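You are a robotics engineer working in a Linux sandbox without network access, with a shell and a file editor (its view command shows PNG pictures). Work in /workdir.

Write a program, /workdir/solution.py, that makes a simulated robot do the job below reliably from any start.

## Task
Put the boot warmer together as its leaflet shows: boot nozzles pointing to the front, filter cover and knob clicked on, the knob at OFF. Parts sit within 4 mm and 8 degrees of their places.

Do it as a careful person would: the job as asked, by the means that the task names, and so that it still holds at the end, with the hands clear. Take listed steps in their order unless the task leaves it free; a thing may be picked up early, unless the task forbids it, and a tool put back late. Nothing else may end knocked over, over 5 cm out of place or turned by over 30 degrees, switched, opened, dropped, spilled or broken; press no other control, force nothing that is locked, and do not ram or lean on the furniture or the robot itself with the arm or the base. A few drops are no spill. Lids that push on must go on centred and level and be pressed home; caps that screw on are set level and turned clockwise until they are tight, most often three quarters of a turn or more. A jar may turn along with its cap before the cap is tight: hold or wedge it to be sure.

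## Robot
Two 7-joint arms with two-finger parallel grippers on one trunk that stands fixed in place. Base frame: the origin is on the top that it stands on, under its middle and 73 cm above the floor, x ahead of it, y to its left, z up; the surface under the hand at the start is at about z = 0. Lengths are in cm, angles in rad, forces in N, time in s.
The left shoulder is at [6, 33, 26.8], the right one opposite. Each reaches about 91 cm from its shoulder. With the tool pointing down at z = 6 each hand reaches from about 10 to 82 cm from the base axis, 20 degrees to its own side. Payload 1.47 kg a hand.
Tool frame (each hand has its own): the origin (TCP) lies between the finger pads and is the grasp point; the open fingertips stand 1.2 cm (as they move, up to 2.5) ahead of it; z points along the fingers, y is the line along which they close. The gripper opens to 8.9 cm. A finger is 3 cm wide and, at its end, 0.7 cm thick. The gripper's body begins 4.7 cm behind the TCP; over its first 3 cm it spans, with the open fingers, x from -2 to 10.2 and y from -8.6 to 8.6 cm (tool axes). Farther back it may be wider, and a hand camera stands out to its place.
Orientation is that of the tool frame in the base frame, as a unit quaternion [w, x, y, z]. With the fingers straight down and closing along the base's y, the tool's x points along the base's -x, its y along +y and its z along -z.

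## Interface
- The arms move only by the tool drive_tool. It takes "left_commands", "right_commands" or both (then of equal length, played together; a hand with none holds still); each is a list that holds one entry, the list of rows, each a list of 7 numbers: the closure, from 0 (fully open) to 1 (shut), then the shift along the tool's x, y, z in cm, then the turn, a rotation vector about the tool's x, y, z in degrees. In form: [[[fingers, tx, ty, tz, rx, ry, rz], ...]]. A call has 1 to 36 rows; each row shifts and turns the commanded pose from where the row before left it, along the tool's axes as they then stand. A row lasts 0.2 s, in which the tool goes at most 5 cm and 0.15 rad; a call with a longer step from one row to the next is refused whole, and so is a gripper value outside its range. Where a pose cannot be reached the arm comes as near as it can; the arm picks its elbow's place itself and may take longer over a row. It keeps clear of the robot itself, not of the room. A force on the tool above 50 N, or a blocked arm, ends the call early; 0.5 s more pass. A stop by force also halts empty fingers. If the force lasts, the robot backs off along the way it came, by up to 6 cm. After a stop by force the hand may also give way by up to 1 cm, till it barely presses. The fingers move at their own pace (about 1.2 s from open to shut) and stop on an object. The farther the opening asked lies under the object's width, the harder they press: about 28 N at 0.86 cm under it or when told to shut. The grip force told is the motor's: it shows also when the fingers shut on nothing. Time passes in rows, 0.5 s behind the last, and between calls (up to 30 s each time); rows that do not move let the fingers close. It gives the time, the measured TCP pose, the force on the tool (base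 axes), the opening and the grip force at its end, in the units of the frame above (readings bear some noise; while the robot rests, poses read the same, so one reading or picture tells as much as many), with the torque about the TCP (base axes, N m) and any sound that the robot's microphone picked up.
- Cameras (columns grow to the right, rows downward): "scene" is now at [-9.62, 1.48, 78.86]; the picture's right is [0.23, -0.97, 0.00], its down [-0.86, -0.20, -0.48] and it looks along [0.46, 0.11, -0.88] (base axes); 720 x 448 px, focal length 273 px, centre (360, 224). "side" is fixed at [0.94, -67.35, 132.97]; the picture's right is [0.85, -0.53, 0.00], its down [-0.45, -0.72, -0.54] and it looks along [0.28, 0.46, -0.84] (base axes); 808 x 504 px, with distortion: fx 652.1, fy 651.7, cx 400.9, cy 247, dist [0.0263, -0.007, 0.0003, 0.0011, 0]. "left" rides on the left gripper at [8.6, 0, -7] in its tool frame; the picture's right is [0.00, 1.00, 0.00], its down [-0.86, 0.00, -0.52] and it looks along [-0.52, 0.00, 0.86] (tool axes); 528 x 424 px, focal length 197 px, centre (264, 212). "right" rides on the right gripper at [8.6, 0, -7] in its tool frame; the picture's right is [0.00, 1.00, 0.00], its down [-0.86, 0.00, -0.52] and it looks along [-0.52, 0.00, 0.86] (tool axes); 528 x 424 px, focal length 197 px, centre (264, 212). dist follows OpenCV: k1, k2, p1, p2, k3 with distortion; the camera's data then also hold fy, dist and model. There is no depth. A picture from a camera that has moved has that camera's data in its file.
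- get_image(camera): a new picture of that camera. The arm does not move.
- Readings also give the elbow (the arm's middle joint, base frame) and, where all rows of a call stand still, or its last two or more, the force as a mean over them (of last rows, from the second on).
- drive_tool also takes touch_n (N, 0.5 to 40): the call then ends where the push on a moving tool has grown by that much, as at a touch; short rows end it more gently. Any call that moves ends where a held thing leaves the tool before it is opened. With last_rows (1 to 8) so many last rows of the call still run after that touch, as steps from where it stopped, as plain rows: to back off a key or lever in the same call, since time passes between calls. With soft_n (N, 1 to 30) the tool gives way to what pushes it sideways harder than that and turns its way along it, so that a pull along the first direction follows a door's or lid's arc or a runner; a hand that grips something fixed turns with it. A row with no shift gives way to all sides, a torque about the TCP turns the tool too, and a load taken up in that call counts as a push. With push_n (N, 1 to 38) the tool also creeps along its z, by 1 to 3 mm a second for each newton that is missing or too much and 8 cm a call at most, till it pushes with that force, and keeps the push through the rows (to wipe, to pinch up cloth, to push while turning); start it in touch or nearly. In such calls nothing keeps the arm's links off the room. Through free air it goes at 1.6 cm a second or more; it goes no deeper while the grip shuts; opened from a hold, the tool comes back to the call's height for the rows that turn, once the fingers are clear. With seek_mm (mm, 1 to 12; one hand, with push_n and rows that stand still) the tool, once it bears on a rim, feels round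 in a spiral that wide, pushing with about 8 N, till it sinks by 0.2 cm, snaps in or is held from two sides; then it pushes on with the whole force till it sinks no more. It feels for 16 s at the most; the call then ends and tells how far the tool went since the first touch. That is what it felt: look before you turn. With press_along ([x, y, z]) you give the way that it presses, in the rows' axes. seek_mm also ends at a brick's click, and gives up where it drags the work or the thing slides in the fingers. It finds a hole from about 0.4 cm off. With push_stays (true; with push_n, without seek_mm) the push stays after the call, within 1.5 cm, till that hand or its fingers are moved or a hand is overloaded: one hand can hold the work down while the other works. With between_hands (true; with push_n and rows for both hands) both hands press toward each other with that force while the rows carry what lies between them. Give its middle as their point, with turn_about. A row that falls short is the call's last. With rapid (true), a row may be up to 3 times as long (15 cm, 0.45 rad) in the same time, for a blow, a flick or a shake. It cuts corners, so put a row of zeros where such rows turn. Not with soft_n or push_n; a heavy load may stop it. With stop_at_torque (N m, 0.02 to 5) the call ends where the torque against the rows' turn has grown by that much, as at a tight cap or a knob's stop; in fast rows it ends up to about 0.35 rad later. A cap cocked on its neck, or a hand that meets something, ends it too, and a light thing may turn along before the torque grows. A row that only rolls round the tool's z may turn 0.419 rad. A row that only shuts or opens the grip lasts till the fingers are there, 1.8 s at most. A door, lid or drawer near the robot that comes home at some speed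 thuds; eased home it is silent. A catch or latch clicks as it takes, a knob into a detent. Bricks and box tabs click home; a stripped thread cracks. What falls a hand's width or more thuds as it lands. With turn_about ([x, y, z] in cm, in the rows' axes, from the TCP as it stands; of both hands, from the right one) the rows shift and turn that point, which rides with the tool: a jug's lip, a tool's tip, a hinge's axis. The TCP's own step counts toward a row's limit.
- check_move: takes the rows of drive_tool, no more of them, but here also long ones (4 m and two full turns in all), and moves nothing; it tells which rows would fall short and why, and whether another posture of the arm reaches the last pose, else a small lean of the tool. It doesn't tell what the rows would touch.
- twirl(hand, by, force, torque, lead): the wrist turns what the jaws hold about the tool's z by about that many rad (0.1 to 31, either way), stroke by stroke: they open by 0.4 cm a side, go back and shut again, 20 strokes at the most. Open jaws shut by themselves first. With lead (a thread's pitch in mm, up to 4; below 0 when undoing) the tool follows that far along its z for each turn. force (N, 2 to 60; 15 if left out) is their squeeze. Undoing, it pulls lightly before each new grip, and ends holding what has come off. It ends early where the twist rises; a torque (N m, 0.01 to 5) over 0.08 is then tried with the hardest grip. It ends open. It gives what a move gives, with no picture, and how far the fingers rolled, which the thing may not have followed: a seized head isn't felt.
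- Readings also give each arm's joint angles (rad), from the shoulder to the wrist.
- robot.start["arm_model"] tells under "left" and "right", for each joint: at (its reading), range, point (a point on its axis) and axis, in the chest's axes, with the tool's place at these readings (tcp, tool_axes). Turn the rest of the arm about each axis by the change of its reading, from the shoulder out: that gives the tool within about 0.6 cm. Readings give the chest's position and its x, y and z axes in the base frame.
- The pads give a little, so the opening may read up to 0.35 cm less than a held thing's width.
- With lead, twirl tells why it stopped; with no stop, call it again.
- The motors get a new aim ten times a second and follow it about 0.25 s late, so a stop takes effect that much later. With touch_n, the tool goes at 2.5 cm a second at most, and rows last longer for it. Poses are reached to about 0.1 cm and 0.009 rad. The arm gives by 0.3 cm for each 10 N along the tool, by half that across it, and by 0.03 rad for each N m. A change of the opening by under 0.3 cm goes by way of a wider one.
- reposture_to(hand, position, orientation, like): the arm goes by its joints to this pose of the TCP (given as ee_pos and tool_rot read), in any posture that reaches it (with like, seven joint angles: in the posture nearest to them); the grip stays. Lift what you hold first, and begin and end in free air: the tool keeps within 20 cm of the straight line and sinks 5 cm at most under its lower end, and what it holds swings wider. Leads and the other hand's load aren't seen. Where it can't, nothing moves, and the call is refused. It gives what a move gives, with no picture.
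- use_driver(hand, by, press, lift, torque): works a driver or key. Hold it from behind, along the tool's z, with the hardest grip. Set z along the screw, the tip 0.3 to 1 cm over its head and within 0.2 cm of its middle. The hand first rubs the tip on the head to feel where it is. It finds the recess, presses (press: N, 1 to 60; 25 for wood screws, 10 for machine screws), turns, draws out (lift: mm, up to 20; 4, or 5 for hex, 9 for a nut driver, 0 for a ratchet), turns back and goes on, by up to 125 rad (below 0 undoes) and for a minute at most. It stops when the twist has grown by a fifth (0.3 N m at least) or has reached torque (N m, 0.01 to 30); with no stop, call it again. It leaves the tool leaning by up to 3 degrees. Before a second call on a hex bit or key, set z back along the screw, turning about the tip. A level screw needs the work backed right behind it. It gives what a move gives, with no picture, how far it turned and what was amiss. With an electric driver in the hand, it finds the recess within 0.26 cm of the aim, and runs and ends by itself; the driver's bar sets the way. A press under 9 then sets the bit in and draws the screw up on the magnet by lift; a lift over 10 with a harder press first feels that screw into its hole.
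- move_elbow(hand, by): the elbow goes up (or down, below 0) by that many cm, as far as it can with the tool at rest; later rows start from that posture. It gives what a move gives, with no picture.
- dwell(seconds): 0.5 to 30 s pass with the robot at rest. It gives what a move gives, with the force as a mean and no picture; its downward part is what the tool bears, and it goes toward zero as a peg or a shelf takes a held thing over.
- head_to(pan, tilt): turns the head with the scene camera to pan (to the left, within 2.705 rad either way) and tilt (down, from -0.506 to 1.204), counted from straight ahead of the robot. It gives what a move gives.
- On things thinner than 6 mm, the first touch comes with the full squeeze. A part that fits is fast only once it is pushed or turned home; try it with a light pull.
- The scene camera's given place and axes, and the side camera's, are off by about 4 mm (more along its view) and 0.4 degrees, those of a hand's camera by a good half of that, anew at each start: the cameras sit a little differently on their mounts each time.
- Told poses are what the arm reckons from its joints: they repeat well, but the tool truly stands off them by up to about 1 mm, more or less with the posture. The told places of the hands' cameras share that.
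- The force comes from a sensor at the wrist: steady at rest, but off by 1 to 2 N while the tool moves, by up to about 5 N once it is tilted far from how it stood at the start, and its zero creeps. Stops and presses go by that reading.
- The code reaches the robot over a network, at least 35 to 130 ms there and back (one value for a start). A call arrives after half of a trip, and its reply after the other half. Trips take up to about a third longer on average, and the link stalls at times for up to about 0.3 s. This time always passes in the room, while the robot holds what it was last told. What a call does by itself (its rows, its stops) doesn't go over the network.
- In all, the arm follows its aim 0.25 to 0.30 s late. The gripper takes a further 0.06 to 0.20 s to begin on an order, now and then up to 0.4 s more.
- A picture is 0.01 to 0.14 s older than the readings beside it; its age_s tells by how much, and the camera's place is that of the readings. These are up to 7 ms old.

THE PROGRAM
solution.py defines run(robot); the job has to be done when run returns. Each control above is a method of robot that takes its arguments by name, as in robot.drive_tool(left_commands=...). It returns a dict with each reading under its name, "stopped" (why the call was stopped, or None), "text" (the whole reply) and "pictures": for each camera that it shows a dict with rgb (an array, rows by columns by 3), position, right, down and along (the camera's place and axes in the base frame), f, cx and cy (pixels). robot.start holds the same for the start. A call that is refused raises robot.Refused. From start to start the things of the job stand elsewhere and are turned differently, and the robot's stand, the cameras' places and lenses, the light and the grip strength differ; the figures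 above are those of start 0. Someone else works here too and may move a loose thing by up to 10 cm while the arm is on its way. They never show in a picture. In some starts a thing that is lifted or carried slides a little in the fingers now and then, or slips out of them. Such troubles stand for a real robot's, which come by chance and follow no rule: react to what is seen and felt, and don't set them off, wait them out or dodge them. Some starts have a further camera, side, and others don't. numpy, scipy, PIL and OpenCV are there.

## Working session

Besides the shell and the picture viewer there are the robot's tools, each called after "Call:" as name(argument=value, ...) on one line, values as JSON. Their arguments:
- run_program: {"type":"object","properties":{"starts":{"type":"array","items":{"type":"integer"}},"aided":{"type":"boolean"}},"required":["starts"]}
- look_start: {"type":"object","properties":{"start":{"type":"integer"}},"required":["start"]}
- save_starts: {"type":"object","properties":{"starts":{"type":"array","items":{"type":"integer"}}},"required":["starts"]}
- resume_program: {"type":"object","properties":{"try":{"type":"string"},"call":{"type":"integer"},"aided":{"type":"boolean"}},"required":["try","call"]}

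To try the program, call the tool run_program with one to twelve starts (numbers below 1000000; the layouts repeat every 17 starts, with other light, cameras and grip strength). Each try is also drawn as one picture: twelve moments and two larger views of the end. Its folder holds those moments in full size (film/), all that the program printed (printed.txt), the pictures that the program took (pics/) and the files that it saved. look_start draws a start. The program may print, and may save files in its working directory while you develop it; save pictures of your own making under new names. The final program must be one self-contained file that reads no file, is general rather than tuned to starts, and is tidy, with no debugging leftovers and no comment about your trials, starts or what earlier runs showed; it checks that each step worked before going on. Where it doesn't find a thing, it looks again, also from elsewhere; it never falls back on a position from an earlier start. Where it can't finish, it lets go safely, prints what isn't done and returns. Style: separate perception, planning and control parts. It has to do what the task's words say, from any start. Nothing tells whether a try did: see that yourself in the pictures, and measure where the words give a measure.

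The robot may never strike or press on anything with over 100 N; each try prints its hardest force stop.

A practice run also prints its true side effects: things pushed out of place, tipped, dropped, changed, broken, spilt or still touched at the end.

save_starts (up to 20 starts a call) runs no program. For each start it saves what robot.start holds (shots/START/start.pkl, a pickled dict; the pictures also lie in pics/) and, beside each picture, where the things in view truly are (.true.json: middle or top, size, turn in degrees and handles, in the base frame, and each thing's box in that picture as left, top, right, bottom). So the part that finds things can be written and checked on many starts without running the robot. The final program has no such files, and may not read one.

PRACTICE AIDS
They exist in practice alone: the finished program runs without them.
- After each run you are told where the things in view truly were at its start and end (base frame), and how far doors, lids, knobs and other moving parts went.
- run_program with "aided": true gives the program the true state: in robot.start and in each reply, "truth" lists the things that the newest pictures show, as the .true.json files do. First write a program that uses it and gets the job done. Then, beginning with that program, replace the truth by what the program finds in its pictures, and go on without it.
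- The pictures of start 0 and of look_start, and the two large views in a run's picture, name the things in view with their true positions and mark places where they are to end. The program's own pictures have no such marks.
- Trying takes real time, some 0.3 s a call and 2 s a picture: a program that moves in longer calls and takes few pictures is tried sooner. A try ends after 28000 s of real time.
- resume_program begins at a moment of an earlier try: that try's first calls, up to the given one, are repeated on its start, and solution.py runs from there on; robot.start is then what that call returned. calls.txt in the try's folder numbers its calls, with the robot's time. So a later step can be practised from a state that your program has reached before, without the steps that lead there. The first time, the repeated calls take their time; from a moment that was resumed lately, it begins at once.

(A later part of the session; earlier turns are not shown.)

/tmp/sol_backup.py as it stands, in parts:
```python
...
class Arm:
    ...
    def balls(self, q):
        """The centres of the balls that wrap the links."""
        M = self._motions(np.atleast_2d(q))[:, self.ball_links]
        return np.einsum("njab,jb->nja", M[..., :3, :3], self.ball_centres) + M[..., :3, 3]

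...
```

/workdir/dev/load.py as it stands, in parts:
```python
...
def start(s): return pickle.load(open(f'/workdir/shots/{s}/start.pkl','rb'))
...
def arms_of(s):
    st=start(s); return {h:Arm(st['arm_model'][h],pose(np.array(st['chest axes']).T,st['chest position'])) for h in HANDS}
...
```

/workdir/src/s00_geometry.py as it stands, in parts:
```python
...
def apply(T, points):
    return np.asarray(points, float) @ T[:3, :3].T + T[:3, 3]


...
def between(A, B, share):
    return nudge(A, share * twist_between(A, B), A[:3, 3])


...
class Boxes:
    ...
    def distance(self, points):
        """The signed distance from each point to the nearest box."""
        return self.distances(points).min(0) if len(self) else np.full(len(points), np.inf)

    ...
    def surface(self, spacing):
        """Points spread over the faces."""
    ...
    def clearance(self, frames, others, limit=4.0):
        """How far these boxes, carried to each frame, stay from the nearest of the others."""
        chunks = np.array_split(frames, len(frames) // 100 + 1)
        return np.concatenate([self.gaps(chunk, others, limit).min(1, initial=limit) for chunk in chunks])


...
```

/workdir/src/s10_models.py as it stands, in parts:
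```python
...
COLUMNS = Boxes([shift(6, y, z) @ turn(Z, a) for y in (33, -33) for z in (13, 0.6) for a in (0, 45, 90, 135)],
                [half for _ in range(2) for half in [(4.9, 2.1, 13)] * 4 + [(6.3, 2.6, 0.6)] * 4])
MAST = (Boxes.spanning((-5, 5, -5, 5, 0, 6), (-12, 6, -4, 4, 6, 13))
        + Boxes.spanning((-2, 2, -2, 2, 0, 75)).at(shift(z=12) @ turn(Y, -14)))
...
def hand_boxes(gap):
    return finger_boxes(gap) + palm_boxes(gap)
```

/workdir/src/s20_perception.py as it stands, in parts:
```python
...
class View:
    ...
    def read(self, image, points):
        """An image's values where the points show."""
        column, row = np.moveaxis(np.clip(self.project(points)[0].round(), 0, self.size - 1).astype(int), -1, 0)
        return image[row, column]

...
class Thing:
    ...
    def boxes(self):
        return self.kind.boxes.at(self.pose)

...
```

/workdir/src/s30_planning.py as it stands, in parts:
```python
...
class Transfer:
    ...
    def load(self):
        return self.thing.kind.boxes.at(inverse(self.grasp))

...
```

```bash
cd /workdir; grep -n -A32 "PLAN left upper boot tube" runs/012_start17/log.txt | cut -c1-230 | head -90
```

```text
153:PLAN left upper boot tube #223 5s: right boot tube [ 46.8 -32.4   6.6] cost 0.4 w 4.2 slant 0/0 pt [0.  0.  8.4] goal [40.9  7.3 14.6] back False
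154-    repos l err 21.9 from [-0.17 -0.87 -0.58  2.06 -0.45  1.83  0.53] to [-1.24 -0.62 -0.03  2.1  -0.01  1.67 -0.04]
155-  polish boot tube v57 at [ 46.8 -32.4   6.6] q 0.64 n 128 moved [0.05 0.3 ] err [-0.03 -0.01 -0.  ] yaw 16/-74 tilt 0.0/0
156-  polish boot tube v57,58 at [ 46.8 -32.4   6.6] q 0.53 n 297 moved [0.02 0.43] err [-0.03 -0.03 -0.  ] yaw 16/-74 tilt 0.1/0
157-    #231 t564 r touch_n=6 [ 46.74 -32.41  11.45] F [1.3 0.  0. ] gap 5.64  
158-  grip gap 4.16 F [1.3 0.  0.3]
159-    repos r err 6.8 from [ 0.01  0.31  1.    1.6  -0.26  1.38 -0.54] to [ 0.83  0.18  0.02  1.61 -0.    1.35 -0.72]
160-  held boot tube v59 q 0.53 n 195 in tool [ 0.01 -0.1   0.44] [ 0.4 -0.1 -0.6] err [-0.03 -0.05 -0.1 ] yaw 91/0 tilt 0.5/0
161-  base v59 q 0.81 n 154 at [34.39  2.03  1.15] 0.32 [[34.4, 2.0, 5.3]]
162-  standing boot tube v59 q 0.51 n 55 moved [ 0.05 -0.    0.  ] [-0.1 -0.3  0. ] err [ 0.01 -0.04 -0.04] yaw 0/0 tilt 0.3/0
163-  held boot tube v60 q 0.58 n 204 in tool [ 0.14  0.02 -0.28] [-0.5 -1.   0.2] err [-0.04  0.08  0.17] yaw 90/0 tilt 1.2/1
164-  base v60 q 0.78 n 120 at [34.39  2.01  1.15] 0.29 [[34.4, 2.0, 5.3]]
165-  standing boot tube v60 q 0.68 n 56 moved [ 0.04 -0.02  0.  ] [-0.1 -0.4  0.1] err [ 0.01 -0.05 -0.04] yaw 0/0 tilt 0.4/0
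166-  insert: home [41.06  7.   24.87]
167-    #240 t580 r touch_n=5 [41.16  7.06 27.82] F [ 1.5  0.1 -0.4] gap 4.16  
168-    #241 t584 r touch_n=5 [41.06  7.04 25.61] F [1.5 0.3 0.4] gap 4.16  TOUCH
169-    #242 t585 r touch_n=10 [41.09  7.07 25.6 ] F [1.4 0.3 0.7] gap 4.16  TOUCH
170-    #243 t603 r push_n=10 seek_mm=4 [41.06  7.16 25.54] F [-0.5 -1.3  8.8] gap 4.16 [0.0, 0.09, -0.06] 
171-    #244 t604 r touch_n=10 [41.08  7.14 25.56] F [1.1 0.6 0.8] gap 4.16  TOUCH
172-  inserted False
173-  held boot tube v61 q 0.57 n 192 in tool [-0.14 -0.03  0.58] [ 0.4 -0.6 -0.5] err [-0.04  0.03 -0.  ] yaw 91/0 tilt 0.8/1
174-  base v61 q 0.79 n 118 at [34.42  2.03  1.15] 0.38 [[34.4, 2.1, 5.3]]
175-  standing boot tube v61 q 0.59 n 57 moved [-0.01 -0.05  0.  ] [ 0.1 -0.4  0.3] err [ 0.06 -0.09 -0.04] yaw 1/1 tilt 0.4/0
176-  held boot tube v62 q 0.56 n 192 in tool [-0.03  0.   -0.03] [-0.  -0.3  0.3] err [-0.09 -0.01  0.09] yaw 90/0 tilt 0.4/0
177-  base v62 q 0.80 n 154 at [34.38  2.    1.15] 0.26 [[34.4, 2.1, 5.3]]
178-  standing boot tube v62 q 0.68 n 55 moved [ 0.01 -0.04  0.  ] [ 0.  -0.4  0.6] err [ 0.06 -0.11 -0.04] yaw 1/1 tilt 0.4/0
179-  insert: home [41.    7.   25.43]
180-    #250 t612 r touch_n=5 [41.05  7.04 28.31] F [ 1.1  0.  -0.6] gap 4.16  
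181-    #251 t616 r touch_n=5 [41.05  7.1  25.54] F [ 1.  -0.1  0.5] gap 4.16  TOUCH
182-    #252 t617 r touch_n=10 [41.05  7.09 25.54] F [ 1.1 -0.1  0.7] gap 4.16  TOUCH
183-  inserted True
184-  base v63 q 0.79 n 167 at [34.4   2.04  1.15] 0.30 [[34.4, 2.1, 5.3]]
185-  standing boot tube v63 q 0.78 n 116 moved [ 0.02  0.01 -0.  ] [ 0.2 -0.4 -0.2] err [-0.03 -0.07 -0.05] yaw 91/0 tilt 0.5/0
```

```bash
cd /workdir; cat > dev/t_keep.py <<'EOF'
exec(open('/workdir/dev/load.py').read())
d=pickle.load(open('runs/013_start5/probe.pkl','rb')); A=arms_of(5); L,R=A['left'],A['right']
out=d['out']; hb=hand_boxes(5.6)
import collections
print(collections.Counter(str({k:v for k,v in o['reply'].items() if k not in('text','time','stopped')})[:170] for o in out).most_common(6))
print(L.points, L.axes)
rows=[]
for o in out:
    T=o['T']; fail=o['reply'].get('left hand would fall short')
    P=np.array([between(o['path'][2],T,s) for s in (0,.5,1)])
    q=o['q']
    b=L.balls(q)[0]
    pts=np.concatenate([apply(p,hb.surface(1.5)) for p in P[-1:]])
    rows.append((bool(fail),hb.clearance(P,COLUMNS,9).min(),hb.clearance(P,MAST,9).min(),hb.clearance(P,L.housing,9).min(),hb.clearance(P,R.boxes(d['R']),9).min(),
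       (np.linalg.norm(pts-b[0],axis=1).min()-8),(R.boxes(d['R']).distance(b)-L.ball_radii).min(),(MAST.distance(b)-L.ball_radii).min(),str(fail)[:200]))
pickle.dump(rows,open('/tmp/keep.pkl','wb'))
M=np.array([r[:8] for r in rows],float)
print(M[:,0].mean())
for col,hous,other in [(2.4,0,3.5),(2.4,2,3.5),(2.4,3,3.5),(2.4,4,3.5),(2.4,3,4.5),(2.4,4,5)]:
    ok=(M[:,1]>col)&(M[:,3]>hous)&(M[:,4]>other)
    print(col,hous,other,'ok',ok.sum(),'false ok',(ok&(M[:,0]>0)).sum(),'false no',(~ok&(M[:,0]==0)).sum())
ok=(M[:,1]>2.4)&(M[:,3]>3)&(M[:,4]>3.5)
for k in np.nonzero(ok&(M[:,0]>0))[0]: print(M[k,1:],out[k]['T'][:3,3],out[k]['q'],rows[k][8][:150])
EOF
OMP_NUM_THREADS=1 python dev/t_keep.py
```

```text
[("{'every row is in reach': ''}", 232), ("{'left hand would fall short': 'row 2, 3 (row 2: the arm would meet the other arm; short by 22.1 cm and 0.0 rad; no clear posture reaches the last pose from here; it does", 1), ("{'left hand would fall short': 'row 1, 2, 3 (row 1: joint 1, 7 at its end (1 is at the shoulder); short by 2.9 cm and 0.75 rad; another posture of the arm reaches the las", 1), ("{'left hand would fall short': 'row 1, 2, 3 (row 1: joint 7 at its end (1 is at the shoulder); short by 3.1 cm and 0.175 rad; another posture of the arm reaches the last ", 1), ('{\'left hand would fall short\': "row 2, 3 (row 2: the arm would meet the robot\'s body; short by 12.7 cm and 0.0 rad; another posture of the arm reaches the last pose)"}', 1), ("{'left hand would fall short': 'row 1, 2, 3 (row 1: joint 1, 7 at its end (1 is at the shoulder); short by 2.0 cm and 0.209 rad; another posture of the arm reaches the la", 1)]
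[[ 5.99 33.   26.8 ]
 [ 5.99 33.   26.8 ]
 [-0.42 39.8  54.57]
 [ 3.6  36.85 56.22]
 [31.47 15.92 60.47]
 [31.47 15.92 60.47]
 [37.49 11.28 50.77]] [[ 0.    0.   -1.  ]
 [ 0.73  0.69  0.  ]
 [ 0.22 -0.23 -0.95]
 [ 0.6   0.79 -0.05]
 [-0.79  0.61  0.1 ]
 [ 0.61  0.79  0.  ]
 [ 0.    0.    1.  ]]
0.44761904761904764
2.4 0 3.5 ok 335 false ok 117 false no 14
2.4 2 3.5 ok 309 false ok 110 false no 33
2.4 3 3.5 ok 287 false ok 103 false no 48
2.4 4 3.5 ok 260 false ok 101 false no 73
2.4 3 4.5 ok 273 false ok 92 false no 51
2.4 4 5 ok 233 false ok 79 false no 78
[ 9.    4.21  9.    9.   25.43 18.78  2.03] [22.2   4.54  8.2 ] [ 1.42 -0.18  0.    2.84 -1.32  0.79  2.87] row 1, 2, 3 (row 1: joint 1, 7 at its end (1 is at the shoulder); short by 2.9 cm and 0.75 rad; another posture of the arm reaches the last pose)
[ 7.5   9.    9.    3.78 36.03  3.29 14.14] [ 24.04 -24.06  19.53] [ 1.26  0.46  0.    1.52 -0.    1.16  2.66] row 1, 2, 3 (row 1: joint 7 at its end (1 is at the shoulder); short by 3.1 cm and 0.175 rad; another posture of the arm reaches the last pose)
[ 9.    3.57  9.    6.69 29.16  7.84 11.52] [ 6.07 -7.35 20.2 ] [ 1.32 -0.2   0.    2.39  0.62  1.03  1.77] row 1, 2, 3 (row 1: joint 1, 7 at its end (1 is at the shoulder); short by 2.0 cm and 0.209 rad; another posture of the arm reaches the last pose)
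[ 8.5   9.    9.    3.79 41.54 13.29 15.49] [ 22.83 -30.28   9.76] [ 1.07  0.86  0.    1.29  0.84  1.24 -2.62] row 1, 2 (row 1: the arm is stretched; short by 3.9 cm and 0.087 rad; another posture of the arm reaches the last pose)
[ 9.    3.49  5.25  9.   22.55 20.11 10.26] [10.28 11.56  9.12] [ 1.37 -0.73  0.    3.07 -0.    0.8   1.56] row 1, 2, 3 (row 1: joint 1, 7 at its end (1 is at the shoulder); short by 3.7 cm and 0.593 rad; another posture of the arm reaches the last pose)
[ 9.    1.44  9.    9.   30.36  9.2   9.7 ] [11.85 -4.89  7.97] [1.31 0.05 0.   2.45 0.34 0.78 1.75] row 1, 2, 3 (row 1: joint 1, 7 at its end (1 is at the shoulder); short by 3.1 cm and 0.454 rad; another posture of the arm reaches the last pose)
[ 9.    9.    6.61  9.   19.47 26.59 13.98] [24.44 35.39 17.28] [-0.8  -0.52  0.    2.77  0.49  1.53 -0.45] row 1, 2, 3 (row 1: the arm would meet the robot's body; short by 4.1 cm and 0.297 rad; another posture of the arm reaches the last pose)
[ 8.1   0.4   9.    6.37 35.12  2.8  -3.2 ] [  2.79 -14.02   2.  ] [ 1.71  0.39  0.    2.21 -0.47  0.61 -1.82] row 1, 2, 3 (row 1: the arm would meet the other arm; short by 14.0 cm and 0.367 rad; another posture of the arm reaches the last pose)
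[ 9.    9.    9.    4.74 38.36  5.64 13.32] [ 24.12 -20.52   3.47] [ 1.24  0.57  0.    1.84 -0.    0.73 -2.63] row 2, 3 (row 2: the arm would meet the other arm; short by 16.4 cm and 0.0 rad; another posture of the arm reaches the last pose)
[ 9.    3.77  9.    8.33 28.96  4.76  3.76] [25.18  1.62 10.72] [ 1.51  0.31  0.    2.24 -0.83  1.41  0.82] row 1, 2, 3 (row 1: the arm would meet the other arm; short by 1.6 cm and 0.297 rad; another posture of the arm reaches the last pose)
[ 9.    9.    9.    5.34 36.95  4.08 14.56] [ 24.9  -23.38  19.2 ] [ 1.25  0.45  0.    1.55 -0.    1.15  2.49] row 1, 2, 3 (row 1: joint 7 at its end (1 is at the shoulder); short by 4.2 cm and 0.279 rad; another posture of the arm reaches the last pose)
[ 9.    2.1   6.53  9.   18.45 16.73  2.07] [ 4.95 11.22 17.16] [ 2.27 -0.12  0.    2.56 -0.55  1.64 -1.72] row 1, 2, 3 (row 1: the arm would meet the robot's body; short by 9.8 cm and 0.471 rad; another posture of the arm reaches the last pose)
[ 8.73  9.    4.15  9.   16.88 22.69 11.91] [25.88 38.12 17.2 ] [-1.24 -0.54  0.    2.93  0.78  1.56 -1.38] row 1, 2, 3 (row 1: the arm would meet the robot's body; short by 12.7 cm and 0.96 rad; another posture of the arm reaches the last pose)
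[ 9.    6.73  9.    9.   24.56 24.57 15.86] [12.32 10.69  5.16] [0.82 0.04 0.   2.68 0.6  1.11 1.34] row 2, 3 (row 2: joint 2, 7 at its end (1 is at the shoulder); short by 16.1 cm and 0.0 rad; another posture of the arm reaches the last pose)
[ 9.    4.71  9.    6.73 30.44  6.95  8.28] [13.45 -4.56 12.66] [ 1.37 -0.13  0.    2.51 -0.    0.77  1.54] row 1, 2, 3 (row 1: joint 1, 7 at its end (1 is at the shoulder); short by 5.7 cm and 0.96 rad; another posture of the arm reaches the last pose)
[ 9.    5.78  9.    9.   23.1  29.55 21.46] [15.18  7.38 10.86] [0.59 0.06 0.   2.59 0.79 1.37 1.53] row 2, 3 (row 2: joint 2, 7 at its end (1 is at the shoulder); short by 8.1 cm and 0.017 rad; another posture of the arm reaches the last pose)
[ 5.32  9.    9.    9.   22.98 38.82 27.36] [16.53 47.82  4.38] [-1.68  0.19  0.    2.71  0.62  1.24  0.11] row 2, 3 (row 2: the arm would meet the robot's body; short by 21.3 cm and 0.0 rad; another posture of the arm reaches the last pose)
[ 9.    9.    9.    6.82 33.12  9.78 14.79] [ 20.26 -14.38   6.97] [ 1.15  0.62  0.    1.64  0.28  1.34 -2.58] row 1, 2 (row 1: the arm is stretched; short by 3.7 cm and 0.122 rad; another posture of the arm reaches the last pose)
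[ 9.    9.    9.    6.66 43.94  5.65 11.8 ] [ 29.14 -30.16   8.69] [ 1.22  0.86  0.    1.18 -0.    1.1   0.77] row 1, 2 (row 1: the arm is stretched; short by 8.9 cm and 0.681 rad; another posture of the arm reaches the last pose)
[ 9.    9.    9.    4.41 32.06  3.1  14.67] [ 20.17 -14.94  18.9 ] [ 1.28  0.14  0.    1.99 -0.    1.01  2.57] row 1, 2, 3 (row 1: joint 1, 7 at its end (1 is at the shoulder); short by 4.0 cm and 0.332 rad; another posture of the arm reaches the last pose)
[ 9.    9.    6.55  9.   22.23 27.56 14.46] [26.88 43.58 13.48] [-0.47 -0.77  0.    2.95 -0.    0.96  1.74] row 2, 3 (row 2: joint 2, 7 at its end (1 is at the shoulder); short by 1.8 cm and 0.0 rad; another posture of the arm reaches the last pose)
[ 3.66  9.    4.66  9.   21.01 24.14 11.94] [13.25 20.62  5.37] [ 1.04 -0.3   0.    2.92 -0.    1.05  1.08] row 1, 2, 3 (row 1: joint 1, 7 at its end (1 is at the shoulder); short by 3.1 cm and 0.576 rad; another posture of the arm reaches the last pose)
[ 6.68  1.72  9.    4.84 35.34  4.66 -2.83] [  3.27 -15.15   3.26] [1.64 0.3  0.   2.39 0.45 0.23 1.37] row 1, 2, 3 (row 1: joint 1, 7 at its end (1 is at the shoulder); short by 9.0 cm and 0.908 rad; another posture of the arm reaches the last pose)
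[ 3.15  9.    9.    7.32 36.95 11.95 15.63] [ 11.71 -21.76   8.22] [1.12 0.59 0.   1.91 1.22 1.17 0.68] row 1, 2, 3 (row 1: joint 1, 7 at its end (1 is at the shoulder); short by 6.7 cm and 0.733 rad; another posture of the arm reaches the last pose)
[ 9.    9.    6.45  9.   21.12 35.34 23.73] [26.29 36.76 13.58] [-0.47 -0.11  0.    2.52  0.25  1.49  0.65] row 2, 3 (row 2: joint 1, 2 at its end (1 is at the shoulder); short by 13.8 cm and 0.0 rad; another posture of the arm reaches the last pose)
[ 9.    9.    4.62  9.   19.72 36.45 22.65] [28.34 37.91 19.45] [ 0.   -1.06  0.    2.94 -0.26  1.15  1.08] row 2, 3 (row 2: the arm would meet the robot's body; short by 0.5 cm and 0.0 rad; another posture of the arm reaches the last pose)
[ 3.66  9.    6.36  9.   21.46 38.49 27.03] [14.17 44.16  3.82] [-1.73  0.17  0.    2.78  0.5   1.22  1.48] row 2, 3 (row 2: joint 2, 7 at its end (1 is at the shoulder); short by 9.7 cm and 0.0 rad; another posture of the arm reaches the last pose)
[ 8.14  0.82  9.    8.5  31.52  5.33 -8.  ] [  2.97 -14.13   2.43] [ 1.93  0.58  0.    1.98 -0.83  1.1  -2.94] row 1, 2, 3 (row 1: the arm would meet the other arm; short by 16.1 cm and 1.065 rad; another posture of the arm reaches the last pose)
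[ 7.74  9.    4.46  9.   20.31 26.31 17.67] [18.19 47.69  9.91] [-1.56 -0.37  0.    2.91  0.62  1.23  1.34] row 2, 3 (row 2: the arm would meet the robot's body; short by 10.7 cm and 0.0 rad; another posture of the arm reaches the last pose)
[ 3.15  9.    6.35  9.   21.96 37.69 26.13] [11.93 48.14  4.  ] [-2.08  0.13  0.    2.84  0.68  1.18  1.33] row 2, 3 (row 2: joint 2, 7 at its end (1 is at the shoulder); short by 14.7 cm and 0.017 rad; another posture of the arm reaches the last pose)
[ 8.76  1.5   4.44  9.   19.72 17.66  1.07] [16.85 15.3  12.97] [ 1.69 -0.44  0.    2.86 -0.63  1.31 -0.58] row 2 (row 2: the arm would meet the robot's body; short by 4.7 cm and 0.0 rad; another posture of the arm reaches the last pose)
[ 3.15  9.    3.56  9.   21.5  33.04 20.9 ] [15.03 43.72  2.47] [-0.47 -0.3   0.    3.06 -0.42  0.86  2.11] row 3 (row 3: joint 2, 7 at its end (1 is at the shoulder); short by 7.1 cm and 0.0 rad; another posture of the arm reaches the last pose)
[ 9.    0.53  9.    5.36 33.9   6.57 -6.17] [  2.33 -13.56  10.77] [ 1.79  0.1   0.    2.37 -0.88  0.64  0.34] row 1, 2, 3 (row 1: the arm would meet the robot's body; short by 3.5 cm and 0.122 rad; another posture of the arm reaches the last pose)
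[ 9.    9.    9.    6.53 39.29  6.26 11.52] [ 29.63 -31.78  16.08] [ 1.22  0.9   0.    0.89 -0.    1.35 -2.82] row 1, 2 (row 1: the arm is stretched; short by 10.7 cm and 0.262 rad; another posture of the arm reaches the last pose)
[ 9.    0.08  9.    4.06 31.07  6.95  4.33] [12.35 -8.25 10.5 ] [ 1.48 -0.04  0.    2.53 -0.42  0.54 -0.12] row 1, 2, 3 (row 1: the arm would meet the other arm; short by 3.1 cm and 0.175 rad; another posture of the arm reaches the last pose)
[ 5.9   9.    4.28  9.   20.42 24.1  12.03] [ 7.63 49.04  8.09] [-1.01 -0.54  0.    3.01 -0.39  1.11 -0.12] row 2, 3 (row 2: joint 1, 2 at its end (1 is at the shoulder); short by 17.3 cm and 0.0 rad; another posture of the arm reaches the last pose)
[ 4.41  7.78  9.    5.   37.9   4.25  5.43] [ 14.27 -21.76   3.24] [1.46 0.46 0.   2.15 1.35 0.21 0.59] row 1, 2, 3 (row 1: joint 1, 7 at its end (1 is at the shoulder); short by 6.7 cm and 0.698 rad; another posture of the arm reaches the last pose)
[ 8.28  9.    9.    3.7  45.83  2.48 10.67] [ 24.89 -36.24  11.16] [1.28 0.81 0.   1.27 0.14 0.83 0.41] row 1, 2 (row 1: the arm is stretched; short by 4.9 cm and 0.279 rad; another posture of the arm reaches the last pose)
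[ 7.86  2.71  3.26  9.   19.19 28.76 14.66] [ 4.27 11.4  11.52] [ 0.73 -0.31  0.    2.96  0.89  1.33  0.4 ] row 1, 2, 3 (row 1: joint 2, 7 at its end (1 is at the shoulder); short by 3.8 cm and 0.593 rad; another posture of the arm reaches the last pose)
[ 7.45  4.84  9.    4.94 27.36  1.22  9.54] [18.18 -2.8   5.42] [ 1.32  0.83  0.    1.51 -0.11  1.84 -2.36] row 1, 2, 3 (row 1: the arm is stretched; short by 5.0 cm and 0.349 rad; another posture of the arm reaches the last pose)
[ 7.69  9.    9.    5.89 47.03  3.45 10.46] [ 25.43 -41.08   8.41] [1.27 0.88 0.   1.42 1.89 0.44 1.77] row 1, 2, 3 (row 1: joint 1 at its end (1 is at the shoulder); short by 4.2 cm and 0.14 rad; another posture of the arm reaches the last pose)
[ 4.16  9.    5.85  9.   22.72 35.98 24.78] [ 2.88 46.56  2.02] [-1.2  -0.01  0.    2.9  -0.49  0.99  1.61] row 2, 3 (row 2: joint 2, 7 at its end (1 is at the shoulder); short by 11.4 cm and 0.0 rad; another posture of the arm reaches the last pose)
[ 4.75  9.    4.64  9.   20.79 27.7  19.66] [ 7.22 47.09  4.81] [-1.71 -0.33  0.    2.97  0.19  1.01 -0.73] row 2, 3 (row 2: the arm would meet the robot's body; short by 16.2 cm and 0.0 rad; another posture of the arm reaches the last pose)
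[ 7.02  3.07  9.    3.59 33.76  3.72 -5.81] [  8.72 -14.8    8.89] [ 1.81  0.33  0.    2.17 -0.99  1.    2.44] row 1, 2, 3 (row 1: the arm would meet the other arm; short by 6.2 cm and 0.611 rad; no clear posture reaches the last pose from here; it does with th
[ 4.24  9.    5.99  9.   21.53 34.83 24.61] [18.46 26.04  4.99] [ 0.06 -0.07  0.    2.82  0.32  1.15  1.37] row 2, 3 (row 2: joint 2, 7 at its end (1 is at the shoulder); short by 14.4 cm and 0.0 rad; another posture of the arm reaches the last pose)
[ 6.5   9.    5.73  9.   20.35 34.7  24.59] [21.71 35.49  8.46] [ 0.12 -0.1   0.    2.7  -0.2   1.32  1.77] row 3 (row 3: joint 2, 7 at its end (1 is at the shoulder); short by 6.1 cm and 0.0 rad; another posture of the arm reaches the last pose)
[ 9.    0.57  6.37  9.   22.77 18.31  5.07] [5.68 9.09 7.85] [ 1.58 -0.56  0.    3.03 -0.    0.68  2.1 ] row 1, 2, 3 (row 1: joint 1, 7 at its end (1 is at the shoulder); short by 1.8 cm and 0.227 rad; another posture of the arm reaches the last pose)
[ 9.    9.    6.15  9.   20.87 30.84 25.32] [25.97 21.19 17.87] [ 0.53 -0.86  0.    2.86 -0.    1.14  1.77] row 3 (row 3: joint 2, 7 at its end (1 is at the shoulder); short by 4.9 cm and 0.0 rad; another posture of the arm reaches the last pose)
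[ 6.44  0.83  9.    6.14 34.49  6.45 -1.76] [ 13.46 -15.64   4.5 ] [ 1.64  0.37  0.    2.27 -1.38  0.74  2.56] row 1, 2, 3 (row 1: the arm would meet the other arm; short by 4.9 cm and 0.541 rad; another posture of the arm reaches the last pose)
[ 9.    9.    4.89  9.   16.91 25.05 14.19] [18.83 43.7  20.34] [-1.19 -0.45  0.    2.62  0.32  1.7  -0.79] row 3 (row 3: the arm would meet the robot's body; short by 6.9 cm and 0.0 rad; another posture of the arm reaches the last pose)
[ 2.92  0.83  4.96  9.   19.25 14.59  1.88] [ 5.   21.14  7.9 ] [1.36 0.1  0.   2.64 0.15 1.44 1.47] row 1, 2, 3 (row 1: joint 1, 7 at its end (1 is at the shoulder); short by 2.6 cm and 0.349 rad; another posture of the arm reaches the last pose)
[ 9.    1.09  9.    9.   24.34 17.86  2.58] [11.19  7.99  5.05] [ 1.5  -0.28  0.    2.92 -0.43  0.63  2.44] row 1, 2, 3 (row 1: joint 1, 7 at its end (1 is at the shoulder); short by 2.1 cm and 0.314 rad; another posture of the arm reaches the last pose)
[ 9.    9.    9.    4.82 30.47  5.53 16.01] [ 20.48 -17.1   20.8 ] [ 1.22  0.36  0.    1.61  0.15  1.39 -2.96] row 1, 2, 3 (row 1: the arm is stretched; short by 0.7 cm and 0.035 rad; no clear posture reaches the last pose from here; it does with the tool turne
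[ 9.    1.57  5.96  9.   22.22 19.66  5.51] [8.99 8.85 9.48] [ 1.61 -0.69  0.    3.07 -0.39  0.71  2.22] row 1, 2, 3 (row 1: joint 1, 7 at its end (1 is at the shoulder); short by 3.3 cm and 0.454 rad; another posture of the arm reaches the last pose)
[ 9.    2.85  9.    9.   27.97 16.69 15.49] [12.11 -0.45  8.12] [1.03 0.21 0.   2.33 0.63 1.23 0.92] row 1, 2, 3 (row 1: joint 1, 7 at its end (1 is at the shoulder); short by 2.8 cm and 0.663 rad; another posture of the arm reaches the last pose)
[ 8.37  9.    9.    4.39 40.39  3.88 14.49] [ 24.81 -23.85  21.82] [ 1.25  0.45  0.    1.47 -0.    1.22  0.41] row 1, 3 (row 1: the arm is stretched; short by 1.1 cm and 0.087 rad; no clear posture reaches the last pose from here; it does with the tool turned b
[ 9.    9.    5.23  9.   19.6  35.88 24.9 ] [26.93 29.66 17.67] [ 0.16 -0.96  0.    2.91 -0.    1.19  0.7 ] row 1, 2, 3 (row 1: the arm would meet the robot's body; short by 3.8 cm and 0.401 rad; another posture of the arm reaches the last pose)
[ 3.85  9.    9.    5.95 37.08 10.45 13.31] [ 14.52 -20.01   5.93] [ 1.11  1.11  0.    1.02  0.66  1.85 -0.82] row 1, 2 (row 1: the arm is stretched; short by 13.9 cm and 0.785 rad; another posture of the arm reaches the last pose)
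[ 8.56  9.    4.41  9.   15.43 33.77 21.9 ] [14.1  47.63 19.22] [-0.18 -0.4   0.    2.74 -0.53  1.73  1.11] row 2, 3 (row 2: the arm would meet the robot's body; short by 3.5 cm and 0.0 rad; another posture of the arm reaches the last pose)
[ 9.    9.    9.    6.15 37.47  3.44  2.22] [ 28.79 -27.35   9.75] [ 1.52  0.78  0.    1.92  1.05 -0.77  1.49] row 2, 3 (row 2: the arm would meet the other arm; short by 20.0 cm and 0.0 rad; another posture of the arm reaches the last pose)
[ 9.    4.22  9.    5.8  33.34  3.64  4.59] [ 11.54 -10.67   2.88] [ 1.44  0.27  0.    2.36 -0.    0.51  0.92] row 1, 2, 3 (row 1: the arm would meet the other arm; short by 3.6 cm and 0.419 rad; another posture of the arm reaches the last pose)
[ 9.    9.    5.17  9.   19.38 34.47 25.05] [23.67 23.52 16.27] [ 0.31 -0.42  0.    2.64  0.16  1.43  1.53] row 2, 3 (row 2: joint 2, 7 at its end (1 is at the shoulder); short by 0.9 cm and 0.0 rad; another posture of the arm reaches the last pose)
[ 9.    6.11  9.    6.63 33.4   9.45  2.87] [ 16.56 -15.51   9.67] [ 1.49  0.15  0.    2.5   0.83 -0.05  0.68] row 1, 2, 3 (row 1: joint 1, 7 at its end (1 is at the shoulder); short by 6.8 cm and 1.047 rad; another posture of the arm reaches the last pose)
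[ 9.    9.    9.    5.37 49.24  4.3   9.21] [ 29.21 -44.74   7.77] [ 1.26  1.1   0.    1.36 -0.08 -0.37  1.65] row 1, 2, 3 (row 1: joint 1, 7 at its end (1 is at the shoulder); short by 11.5 cm and 0.768 rad; another posture of the arm reaches the last pose)
[ 9.    9.    9.    5.79 44.13  5.55 10.15] [ 28.6  -33.68  15.97] [ 1.24  1.04  0.    0.66 -0.    1.45 -1.02] row 1, 2 (row 1: the arm is stretched; short by 12.3 cm and 0.279 rad; another posture of the arm reaches the last pose)
[ 6.83  9.    9.    3.59 36.84  2.03 11.55] [ 17.4  -16.54  10.98] [ 1.34  0.28  0.    2.05 -0.    0.81  1.46] row 1, 2, 3 (row 1: joint 1, 7 at its end (1 is at the shoulder); short by 10.2 cm and 1.274 rad; another posture of the arm reaches the last pose)
[ 9.    2.42  9.    7.29 26.46  3.25  7.47] [10.47  0.26 15.95] [ 1.44 -0.17  0.    2.4  -0.01  1.17  1.77] row 1, 2, 3 (row 1: joint 1, 7 at its end (1 is at the shoulder); short by 5.5 cm and 0.838 rad; another posture of the arm reaches the last pose)
[ 9.    2.65  6.52  9.   24.93 22.84  9.44] [9.95 6.13 2.38] [ 1.27 -0.15  0.    2.97  1.45  0.46  0.17] row 1, 2, 3 (row 1: joint 1, 7 at its end (1 is at the shoulder); short by 2.7 cm and 0.541 rad; another posture of the arm reaches the last pose)
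[ 9.    5.97  9.    3.52 32.48  3.57 10.7 ] [15.24 -9.71 16.13] [ 1.36 -0.02  0.    2.27 -0.    0.89 -1.49] row 1, 2, 3 (row 1: the arm would meet the other arm; short by 0.5 cm and 0.0 rad; another posture of the arm reaches the last pose)
[ 9.    3.38  7.07  9.   21.38 17.13 13.8 ] [10.28 10.35 15.19] [ 1.2  -0.64  0.    2.82  0.22  1.15  1.27] row 1, 2, 3 (row 1: joint 1, 7 at its end (1 is at the shoulder); short by 3.3 cm and 0.611 rad; another posture of the arm reaches the last pose)
[ 9.    0.07  9.    9.   24.96 11.97  5.11] [ 8.    3.33 10.77] [ 1.5  -0.4   0.    2.81 -0.    0.73  2.32] row 1 (row 1: joint 1, 7 at its end (1 is at the shoulder); short by 0.4 cm and 0.052 rad; another posture of the arm reaches the last pose)
[ 9.    1.49  9.    9.   27.56 16.67  3.8 ] [14.19 -4.74 10.67] [ 1.37 -0.21  0.    2.77 -2.12  0.31 -2.76] row 1, 2, 3 (row 1: joint 1, 7 at its end (1 is at the shoulder); short by 4.2 cm and 0.75 rad; another posture of the arm reaches the last pose)
[ 9.    9.    5.67  9.   20.7  29.47 15.96] [28.1  40.39 20.  ] [-0.32 -0.87  0.    2.81 -0.    1.21  1.11] row 2, 3 (row 2: joint 2 at its end (1 is at the shoulder); short by 1.2 cm and 0.0 rad; another posture of the arm reaches the last pose)
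[ 9.    9.    9.    6.34 37.7   5.15 15.18] [ 24.52 -20.47  13.66] [ 1.24  0.41  0.    1.77 -0.    0.96  2.35] row 1, 2, 3 (row 1: joint 1 at its end (1 is at the shoulder); short by 9.7 cm and 0.768 rad; another posture of the arm reaches the last pose)
[ 9.    9.    5.27  9.   22.41 25.96 15.78] [22.15 18.9   6.3 ] [ 0.9  -0.51  0.    3.04 -0.36  0.75  2.12] row 3 (row 3: joint 2, 7 at its end (1 is at the shoulder); short by 8.2 cm and 0.0 rad; another posture of the arm reaches the last pose)
[ 9.    5.38  9.    9.   25.33 25.3  20.04] [15.21  8.16  4.88] [0.74 0.39 0.   2.34 0.55 1.39 1.69] row 2, 3 (row 2: joint 2, 7 at its end (1 is at the shoulder); short by 5.6 cm and 0.0 rad; another posture of the arm reaches the last pose)
[ 9.    9.    4.37  9.   19.27 21.35  8.03] [21.34 46.18 14.34] [-0.71 -0.98  0.    3.02 -0.    1.11  0.68] row 2, 3 (row 2: joint 2 at its end (1 is at the shoulder); short by 7.1 cm and 0.0 rad; another posture of the arm reaches the last pose)
[ 9.    2.41  9.    9.   20.46 13.31  1.06] [22.9  11.96 12.8 ] [ 1.57 -0.05  0.    2.64 -0.82  1.39  2.8 ] row 1, 2, 3 (row 1: joint 1, 7 at its end (1 is at the shoulder); short by 2.6 cm and 0.611 rad; another posture of the arm reaches the last pose)
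[ 9.    9.    6.06  9.   19.85 32.4  19.55] [27.45 28.15 16.38] [-0.21 -0.6   0.    2.79  0.43  1.31  1.08] row 2, 3 (row 2: joint 2, 7 at its end (1 is at the shoulder); short by 11.6 cm and 0.0 rad; another posture of the arm reaches the last pose)
[ 9.    3.32  9.    5.07 28.68  4.    5.68] [24.05 -1.94 16.4 ] [ 1.48  0.01  0.    2.33 -0.8   1.22 -1.4 ] row 2, 3 (row 2: the arm would meet the other arm; short by 19.0 cm and 0.0 rad; another posture of the arm reaches the last pose)
[ 7.52  0.6   9.    4.89 33.82  3.87 -4.85] [  8.95 -14.63  10.98] [ 1.8   0.25  0.    2.21 -1.01  0.99 -1.31] row 1, 2, 3 (row 1: the arm would meet the other arm; short by 12.4 cm and 0.419 rad; no clear posture reaches the last pose from here; it does with t
[ 2.95  9.    5.72  9.   20.97 34.69 23.66] [ 2.81 44.8   2.79] [-1.18 -0.08  0.    2.95 -0.44  1.03  0.86] row 2, 3 (row 2: joint 2, 7 at its end (1 is at the shoulder); short by 23.5 cm and 0.0 rad; another posture of the arm reaches the last pose)
[ 9.    2.02  9.    6.05 32.13  7.11  5.73] [13.33 -7.35  2.29] [ 1.39  0.21  0.    2.47 -0.    0.46 -1.09] row 1, 2, 3 (row 1: the arm would meet the other arm; short by 1.2 cm and 0.035 rad; another posture of the arm reaches the last pose)
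[ 9.    3.53  9.    9.   25.26 20.99 10.44] [8.07 9.8  2.92] [1.01 0.12 0.   2.68 0.65 1.04 1.55] row 2, 3 (row 2: joint 2, 7 at its end (1 is at the shoulder); short by 7.9 cm and 0.0 rad; another posture of the arm reaches the last pose)
[ 9.    9.    6.8   9.   19.82 28.68 15.68] [19.65 50.43 18.55] [-0.44 -0.7   0.    2.79 -0.46  1.35  1.2 ] row 2, 3 (row 2: the arm would meet the robot's body; short by 1.9 cm and 0.0 rad; another posture of the arm reaches the last pose)
[ 9.    9.    5.21  9.   19.83 33.78 25.69] [26.73 30.03 12.65] [ 0.39 -0.86  0.    3.02 -0.3   1.04  1.05] row 1, 2, 3 (row 1: the arm would meet the robot's body; short by 4.2 cm and 0.471 rad; another posture of the arm reaches the last pose)
[ 8.3   7.85  9.    3.95 35.61  3.15 10.83] [ 14.1  -12.63   2.58] [1.34 0.45 0.   2.04 0.18 0.88 1.07] row 2, 3 (row 2: the arm would meet the other arm; short by 26.6 cm and 0.0 rad; another posture of the arm reaches the last pose)
[ 9.    9.    5.37  9.   17.68 18.7   7.14] [24.98 42.18 20.59] [-1.21 -0.73  0.    2.82  0.64  1.54 -1.24] row 1, 2, 3 (row 1: the arm would meet the robot's body; short by 12.5 cm and 0.89 rad; another posture of the arm reaches the last pose)
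[ 4.97  9.    5.09  9.   20.03 35.59 25.19] [16.54 23.21  6.66] [-0.02  0.06  0.    2.77  0.47  1.32  1.44] row 2, 3 (row 2: joint 2, 7 at its end (1 is at the shoulder); short by 11.0 cm and 0.0 rad; another posture of the arm reaches the last pose)
[ 9.    9.    9.    4.83 36.05  5.23 15.43] [ 22.34 -17.42  12.98] [ 1.26  0.31  0.    1.94 -0.    0.89 -2.37] row 2, 3 (row 2: the arm would meet the other arm; short by 5.4 cm and 0.0 rad; another posture of the arm reaches the last pose)
[ 9.    1.61  9.    4.58 31.6   3.15  6.16] [12.06 -9.75  7.93] [ 1.43  0.12  0.    2.37 -0.    0.65  2.57] row 1, 2, 3 (row 1: joint 1, 7 at its end (1 is at the shoulder); short by 1.7 cm and 0.157 rad; another posture of the arm reaches the last pose)
[ 9.    4.17  9.    9.   25.46 18.45 16.19] [13.29  5.59  6.55] [0.97 0.46 0.   2.15 0.39 1.54 0.81] row 1, 2, 3 (row 1: joint 1, 7 at its end (1 is at the shoulder); short by 2.3 cm and 0.785 rad; another posture of the arm reaches the last pose)
[ 9.    9.    9.    4.89 42.98  8.11 13.29] [ 25.32 -26.4   14.27] [ 1.18  0.76  0.    1.17  0.21  1.38 -0.21] row 1, 2 (row 1: the arm is stretched; short by 10.2 cm and 0.576 rad; another posture of the arm reaches the last pose)
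[ 9.    1.74  9.    9.   28.56  9.45  1.64] [15.19 -5.21 12.89] [ 1.5  -0.19  0.    2.64 -0.86  0.64  2.97] row 1, 2 (row 1: joint 1, 7 at its end (1 is at the shoulder); short by 1.9 cm and 0.262 rad; another posture of the arm reaches the last pose)
[ 9.    9.    9.    4.56 45.63 -0.86  7.25] [ 24.03 -36.5    7.84] [ 1.32  1.18  0.    0.63 -0.    1.33  1.19] row 1, 2, 3 (row 1: the arm is stretched; short by 14.0 cm and 0.995 rad; no clear posture reaches the last pose from here; it does with the tool turn
[ 8.06  0.69  9.    6.46 34.38  5.64 -6.35] [  8.57 -11.99   2.48] [ 1.82  0.48  0.    2.15 -0.95  1.    2.24] row 1, 2, 3 (row 1: the arm would meet the other arm; short by 8.7 cm and 0.82 rad; no clear posture reaches the last pose from here; it does with the
[ 9.    4.98  9.    9.   23.71  3.75  8.11] [20.57  3.08  8.61] [ 1.41  0.29  0.    2.2  -0.43  1.36  2.87] row 1, 2, 3 (row 1: the arm would meet the other arm; short by 0.4 cm and 0.07 rad; another posture of the arm reaches the last pose)
[ 9.    9.    9.    5.51 35.3   4.95 15.15] [ 25.78 -22.53  20.21] [ 1.23  0.42  0.    1.55 -0.    1.16  2.71] row 1, 2 (row 1: joint 7 at its end (1 is at the shoulder); short by 2.0 cm and 0.122 rad; another posture of the arm reaches the last pose)
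[ 9.    3.    8.81  9.   20.14 16.89  2.28] [19.01 14.92  7.32] [ 1.49 -0.11  0.    2.77 -0.64  1.14  2.9 ] row 1 (row 1: joint 1, 7 at its end (1 is at the shoulder); short by 0.5 cm and 0.105 rad; another posture of the arm reaches the last pose)
[ 9.    9.    9.    4.94 41.59  3.71 11.53] [ 22.68 -24.27   2.82] [ 1.29  0.68  0.    1.68 -0.    0.78  1.9 ] row 1, 2, 3 (row 1: joint 1, 7 at its end (1 is at the shoulder); short by 13.5 cm and 1.152 rad; another posture of the arm reaches the last pose)
[ 6.66  9.    9.    3.96 41.53 13.48 13.33] [ 21.28 -30.33   4.52] [ 1.09  1.22  0.    0.77  0.69  1.56 -2.39] row 1, 2 (row 1: the arm is stretched; short by 12.2 cm and 0.279 rad; another posture of the arm reaches the last pose)
[ 8.88  9.    6.64  9.   23.14 27.89 15.98] [18.22 48.67  6.08] [-0.89 -0.41  0.    2.95 -0.03  0.86  1.73] row 2, 3 (row 2: joint 2, 7 at its end (1 is at the shoulder); short by 6.0 cm and 0.0 rad; another posture of the arm reaches the last pose)
[ 9.    5.95  9.    7.56 28.48  6.47  6.49] [13.07 -2.51 16.88] [ 1.48 -0.38  0.    2.64 -0.33  0.78  1.74] row 1, 2, 3 (row 1: joint 1, 7 at its end (1 is at the shoulder); short by 6.0 cm and 1.047 rad; another posture of the arm reaches the last pose)
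```

```bash
cd /workdir; for s in 17 18 19 20 21 23 24 25 26 28 29 32; do grep -B2 "RECOVER.*as it was" runs/012_start$s/log.txt | grep -v "^--" | grep -v "repos\|PLAN" | cut -c1-150 | sed "s/^/$s /" | head -12; done | head -70; python - <<'EOF'
import pickle
s=pickle.load(open('/workdir/shots/0/start.pkl','rb')); print(s['arm_model']['left']['range'], s['arm_model']['right']['range'])
EOF
```

```text
17   polish boot tube v67 at [35.  54.9  2.1] q 0.38 n 123 moved [0.6  0.38] err [-0.19 -0.54  0.  ] yaw -103/252 tilt 90.0/90
17 RECOVER #268 the boot tube isn't as it was [35.01 54.86  2.1 ]
17   polish boot tube v75 at [27.3 54.2  2.1] q 0.31 n 126 moved [0.1  1.02] err [-0.13 -0.09  0.  ] yaw -95/229 tilt 90.0/90
17 RECOVER #284 the boot tube isn't as it was [27.36 54.26  2.1 ]
17   polish boot tube v79 at [27.1 54.1  2.1] q 0.30 n 124 moved [0.29 2.1 ] err [-0.28 -0.16  0.  ] yaw 167/229 tilt 90.0/90
17 RECOVER #293 the boot tube isn't as it was [27.38 54.26  2.09]
17   polish boot tube v83 at [27.7 54.7  2.1] q 0.29 n 131 moved [0.5  0.67] err [0.27 0.38 0.  ] yaw 156/229 tilt 90.0/90
17 RECOVER #303 the boot tube isn't as it was [27.38 54.27  2.09]
17   polish boot tube v87 at [27.2 54.1  2.1] q 0.33 n 124 moved [0.27 1.34] err [-0.23 -0.21  0.  ] yaw -153/229 tilt 90.0/90
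17 RECOVER #312 the boot tube isn't as it was [27.36 54.28  2.09]
17   polish boot tube v91 at [28.1 55.2  2.1] q 0.29 n 135 moved [1.23 0.04] err [0.72 0.94 0.  ] yaw -85/229 tilt 90.0/90
17 RECOVER #321 the boot tube isn't as it was [27.37 54.27  2.09]
19   polish air filter v20 at [27.2 36.2  3.7] q 0.79 n 45 moved [0.44 0.4 ] err [-0.2  -0.25  0.  ] yaw -0/0 tilt 0.0/0
19   missing v20 [('boot nozzle', array([37.3, 40.9,  4.7]))]
19 RECOVER #58 the boot nozzle isn't as it was [37.28 40.86  4.68]
19   polish air filter v36 at [27.2 36.2  3.7] q 0.76 n 49 moved [0.98 0.39] err [-0.23 -0.27 -0.  ] yaw -0/0 tilt 0.0/0
19 RECOVER #101 the air filter isn't as it was [27.21 37.21  3.69]
19   polish air filter v40 at [27.2 37.4  3.7] q 0.58 n 47 moved [0.55 0.36] err [-0.21  0.87 -0.  ] yaw -0/0 tilt 0.0/0
19   polish air filter v40,41 at [27.2 36.2  3.7] q 0.76 n 121 moved [1.17 0.31] err [-0.2 -0.3 -0. ] yaw -0/0 tilt 0.0/0
19 RECOVER #118 the air filter isn't as it was [27.19 37.37  3.7 ]
19   polish air filter v45 at [27.2 37.   3.7] q 0.62 n 45 moved [0.55 0.67] err [-0.22  0.49  0.  ] yaw 0/0 tilt 0.0/0
19   missing v45 [('boot nozzle', array([37.3, 40.9,  4.7]))]
19 RECOVER #134 the boot nozzle isn't as it was [37.31 40.86  4.7 ]
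19   polish air filter v49 at [27.2 36.2  3.7] q 0.75 n 50 moved [0.96 0.16] err [-0.2  -0.27  0.  ] yaw 0/0 tilt 0.0/0
23   polish boot tube v58 at [11.8 21.   2.1] q 0.40 n 120 moved [0.92 1.41] err [ 0.83  0.27 -0.  ] yaw 169/-78 tilt 90.0/90
23 RECOVER #209 the boot tube isn't as it was [10.92 20.85  2.1 ]
23   polish boot tube v82 at [11.7 20.9  2.1] q 0.45 n 120 moved [0.81 0.74] err [0.72 0.24 0.  ] yaw -173/-78 tilt 90.0/90
23 RECOVER #283 the boot tube isn't as it was [10.92 20.82  2.1 ]
23   polish boot tube v96 at [11.8 20.9  2.1] q 0.45 n 120 moved [0.84 0.23] err [0.75 0.23 0.  ] yaw -172/-78 tilt 90.0/90
23 RECOVER #325 the boot tube isn't as it was [10.92 20.85  2.1 ]
24   polish air filter v30 at [33.1  6.  10.7] q 0.44 n 61 moved [3.47 2.41] err [-0.06 -0.17  3.4 ] yaw 2/2 tilt 0.0/0
24 RECOVER #86 the air filter isn't as it was [33.93  6.15  7.33]
24   polish air filter v34 at [33.1  6.  10.7] q 0.39 n 61 moved [3.47 2.74] err [-0.07 -0.18  3.4 ] yaw 3/2 tilt 0.0/0
24 RECOVER #95 the air filter isn't as it was [33.93  6.15  7.33]
24   polish air filter v38 at [33.1  6.2 10.7] q 0.41 n 62 moved [3.47 2.79] err [-0.1   0.01  3.4 ] yaw 3/2 tilt 0.0/0
24 RECOVER #104 the air filter isn't as it was [33.93  6.15  7.33]
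24   polish air filter v42 at [33.1  6.1 10.7] q 0.43 n 62 moved [3.47 2.89] err [-0.09 -0.07  3.4 ] yaw 3/2 tilt 0.0/0
24 RECOVER #113 the air filter isn't as it was [33.93  6.15  7.33]
24   polish air filter v46 at [33.1  6.1 10.7] q 0.41 n 61 moved [3.47 2.83] err [-0.08 -0.13  3.4 ] yaw 3/2 tilt 0.0/0
24 RECOVER #123 the air filter isn't as it was [33.93  6.15  7.33]
24   polish air filter v50 at [33.1  6.  10.7] q 0.45 n 61 moved [3.47 2.63] err [-0.07 -0.18  3.4 ] yaw 3/2 tilt 0.0/0
24 RECOVER #132 the air filter isn't as it was [33.93  6.15  7.33]
25   polish timer knob v28 at [ 26.8 -44.2   2.2] q 0.56 n 42 moved [0.09 1.44] err [ 0.07 -0.04 -0.05] yaw 25/25 tilt 0.0/0
25   missing v28 [('drip trough', array([ 23.4, -29.4,   2.4]))]
25 RECOVER #91 the drip trough isn't as it was [ 23.4  -29.44   2.4 ]
[[-3.05433, 3.05433], [-2.02458, 2.05949], [-3.05433, 3.05433], [-0.05236, 3.15905], [-3.05433, 3.05433], [-1.65806, 3.10669], [-3.05433, 3.05433]] [[-3.05433, 3.05433], [-2.02458, 2.05949], [-3.05433, 3.05433], [-0.05236, 3.15905], [-3.05433, 3.05433], [-1.65806, 3.10669], [-3.05433, 3.05433]]
```

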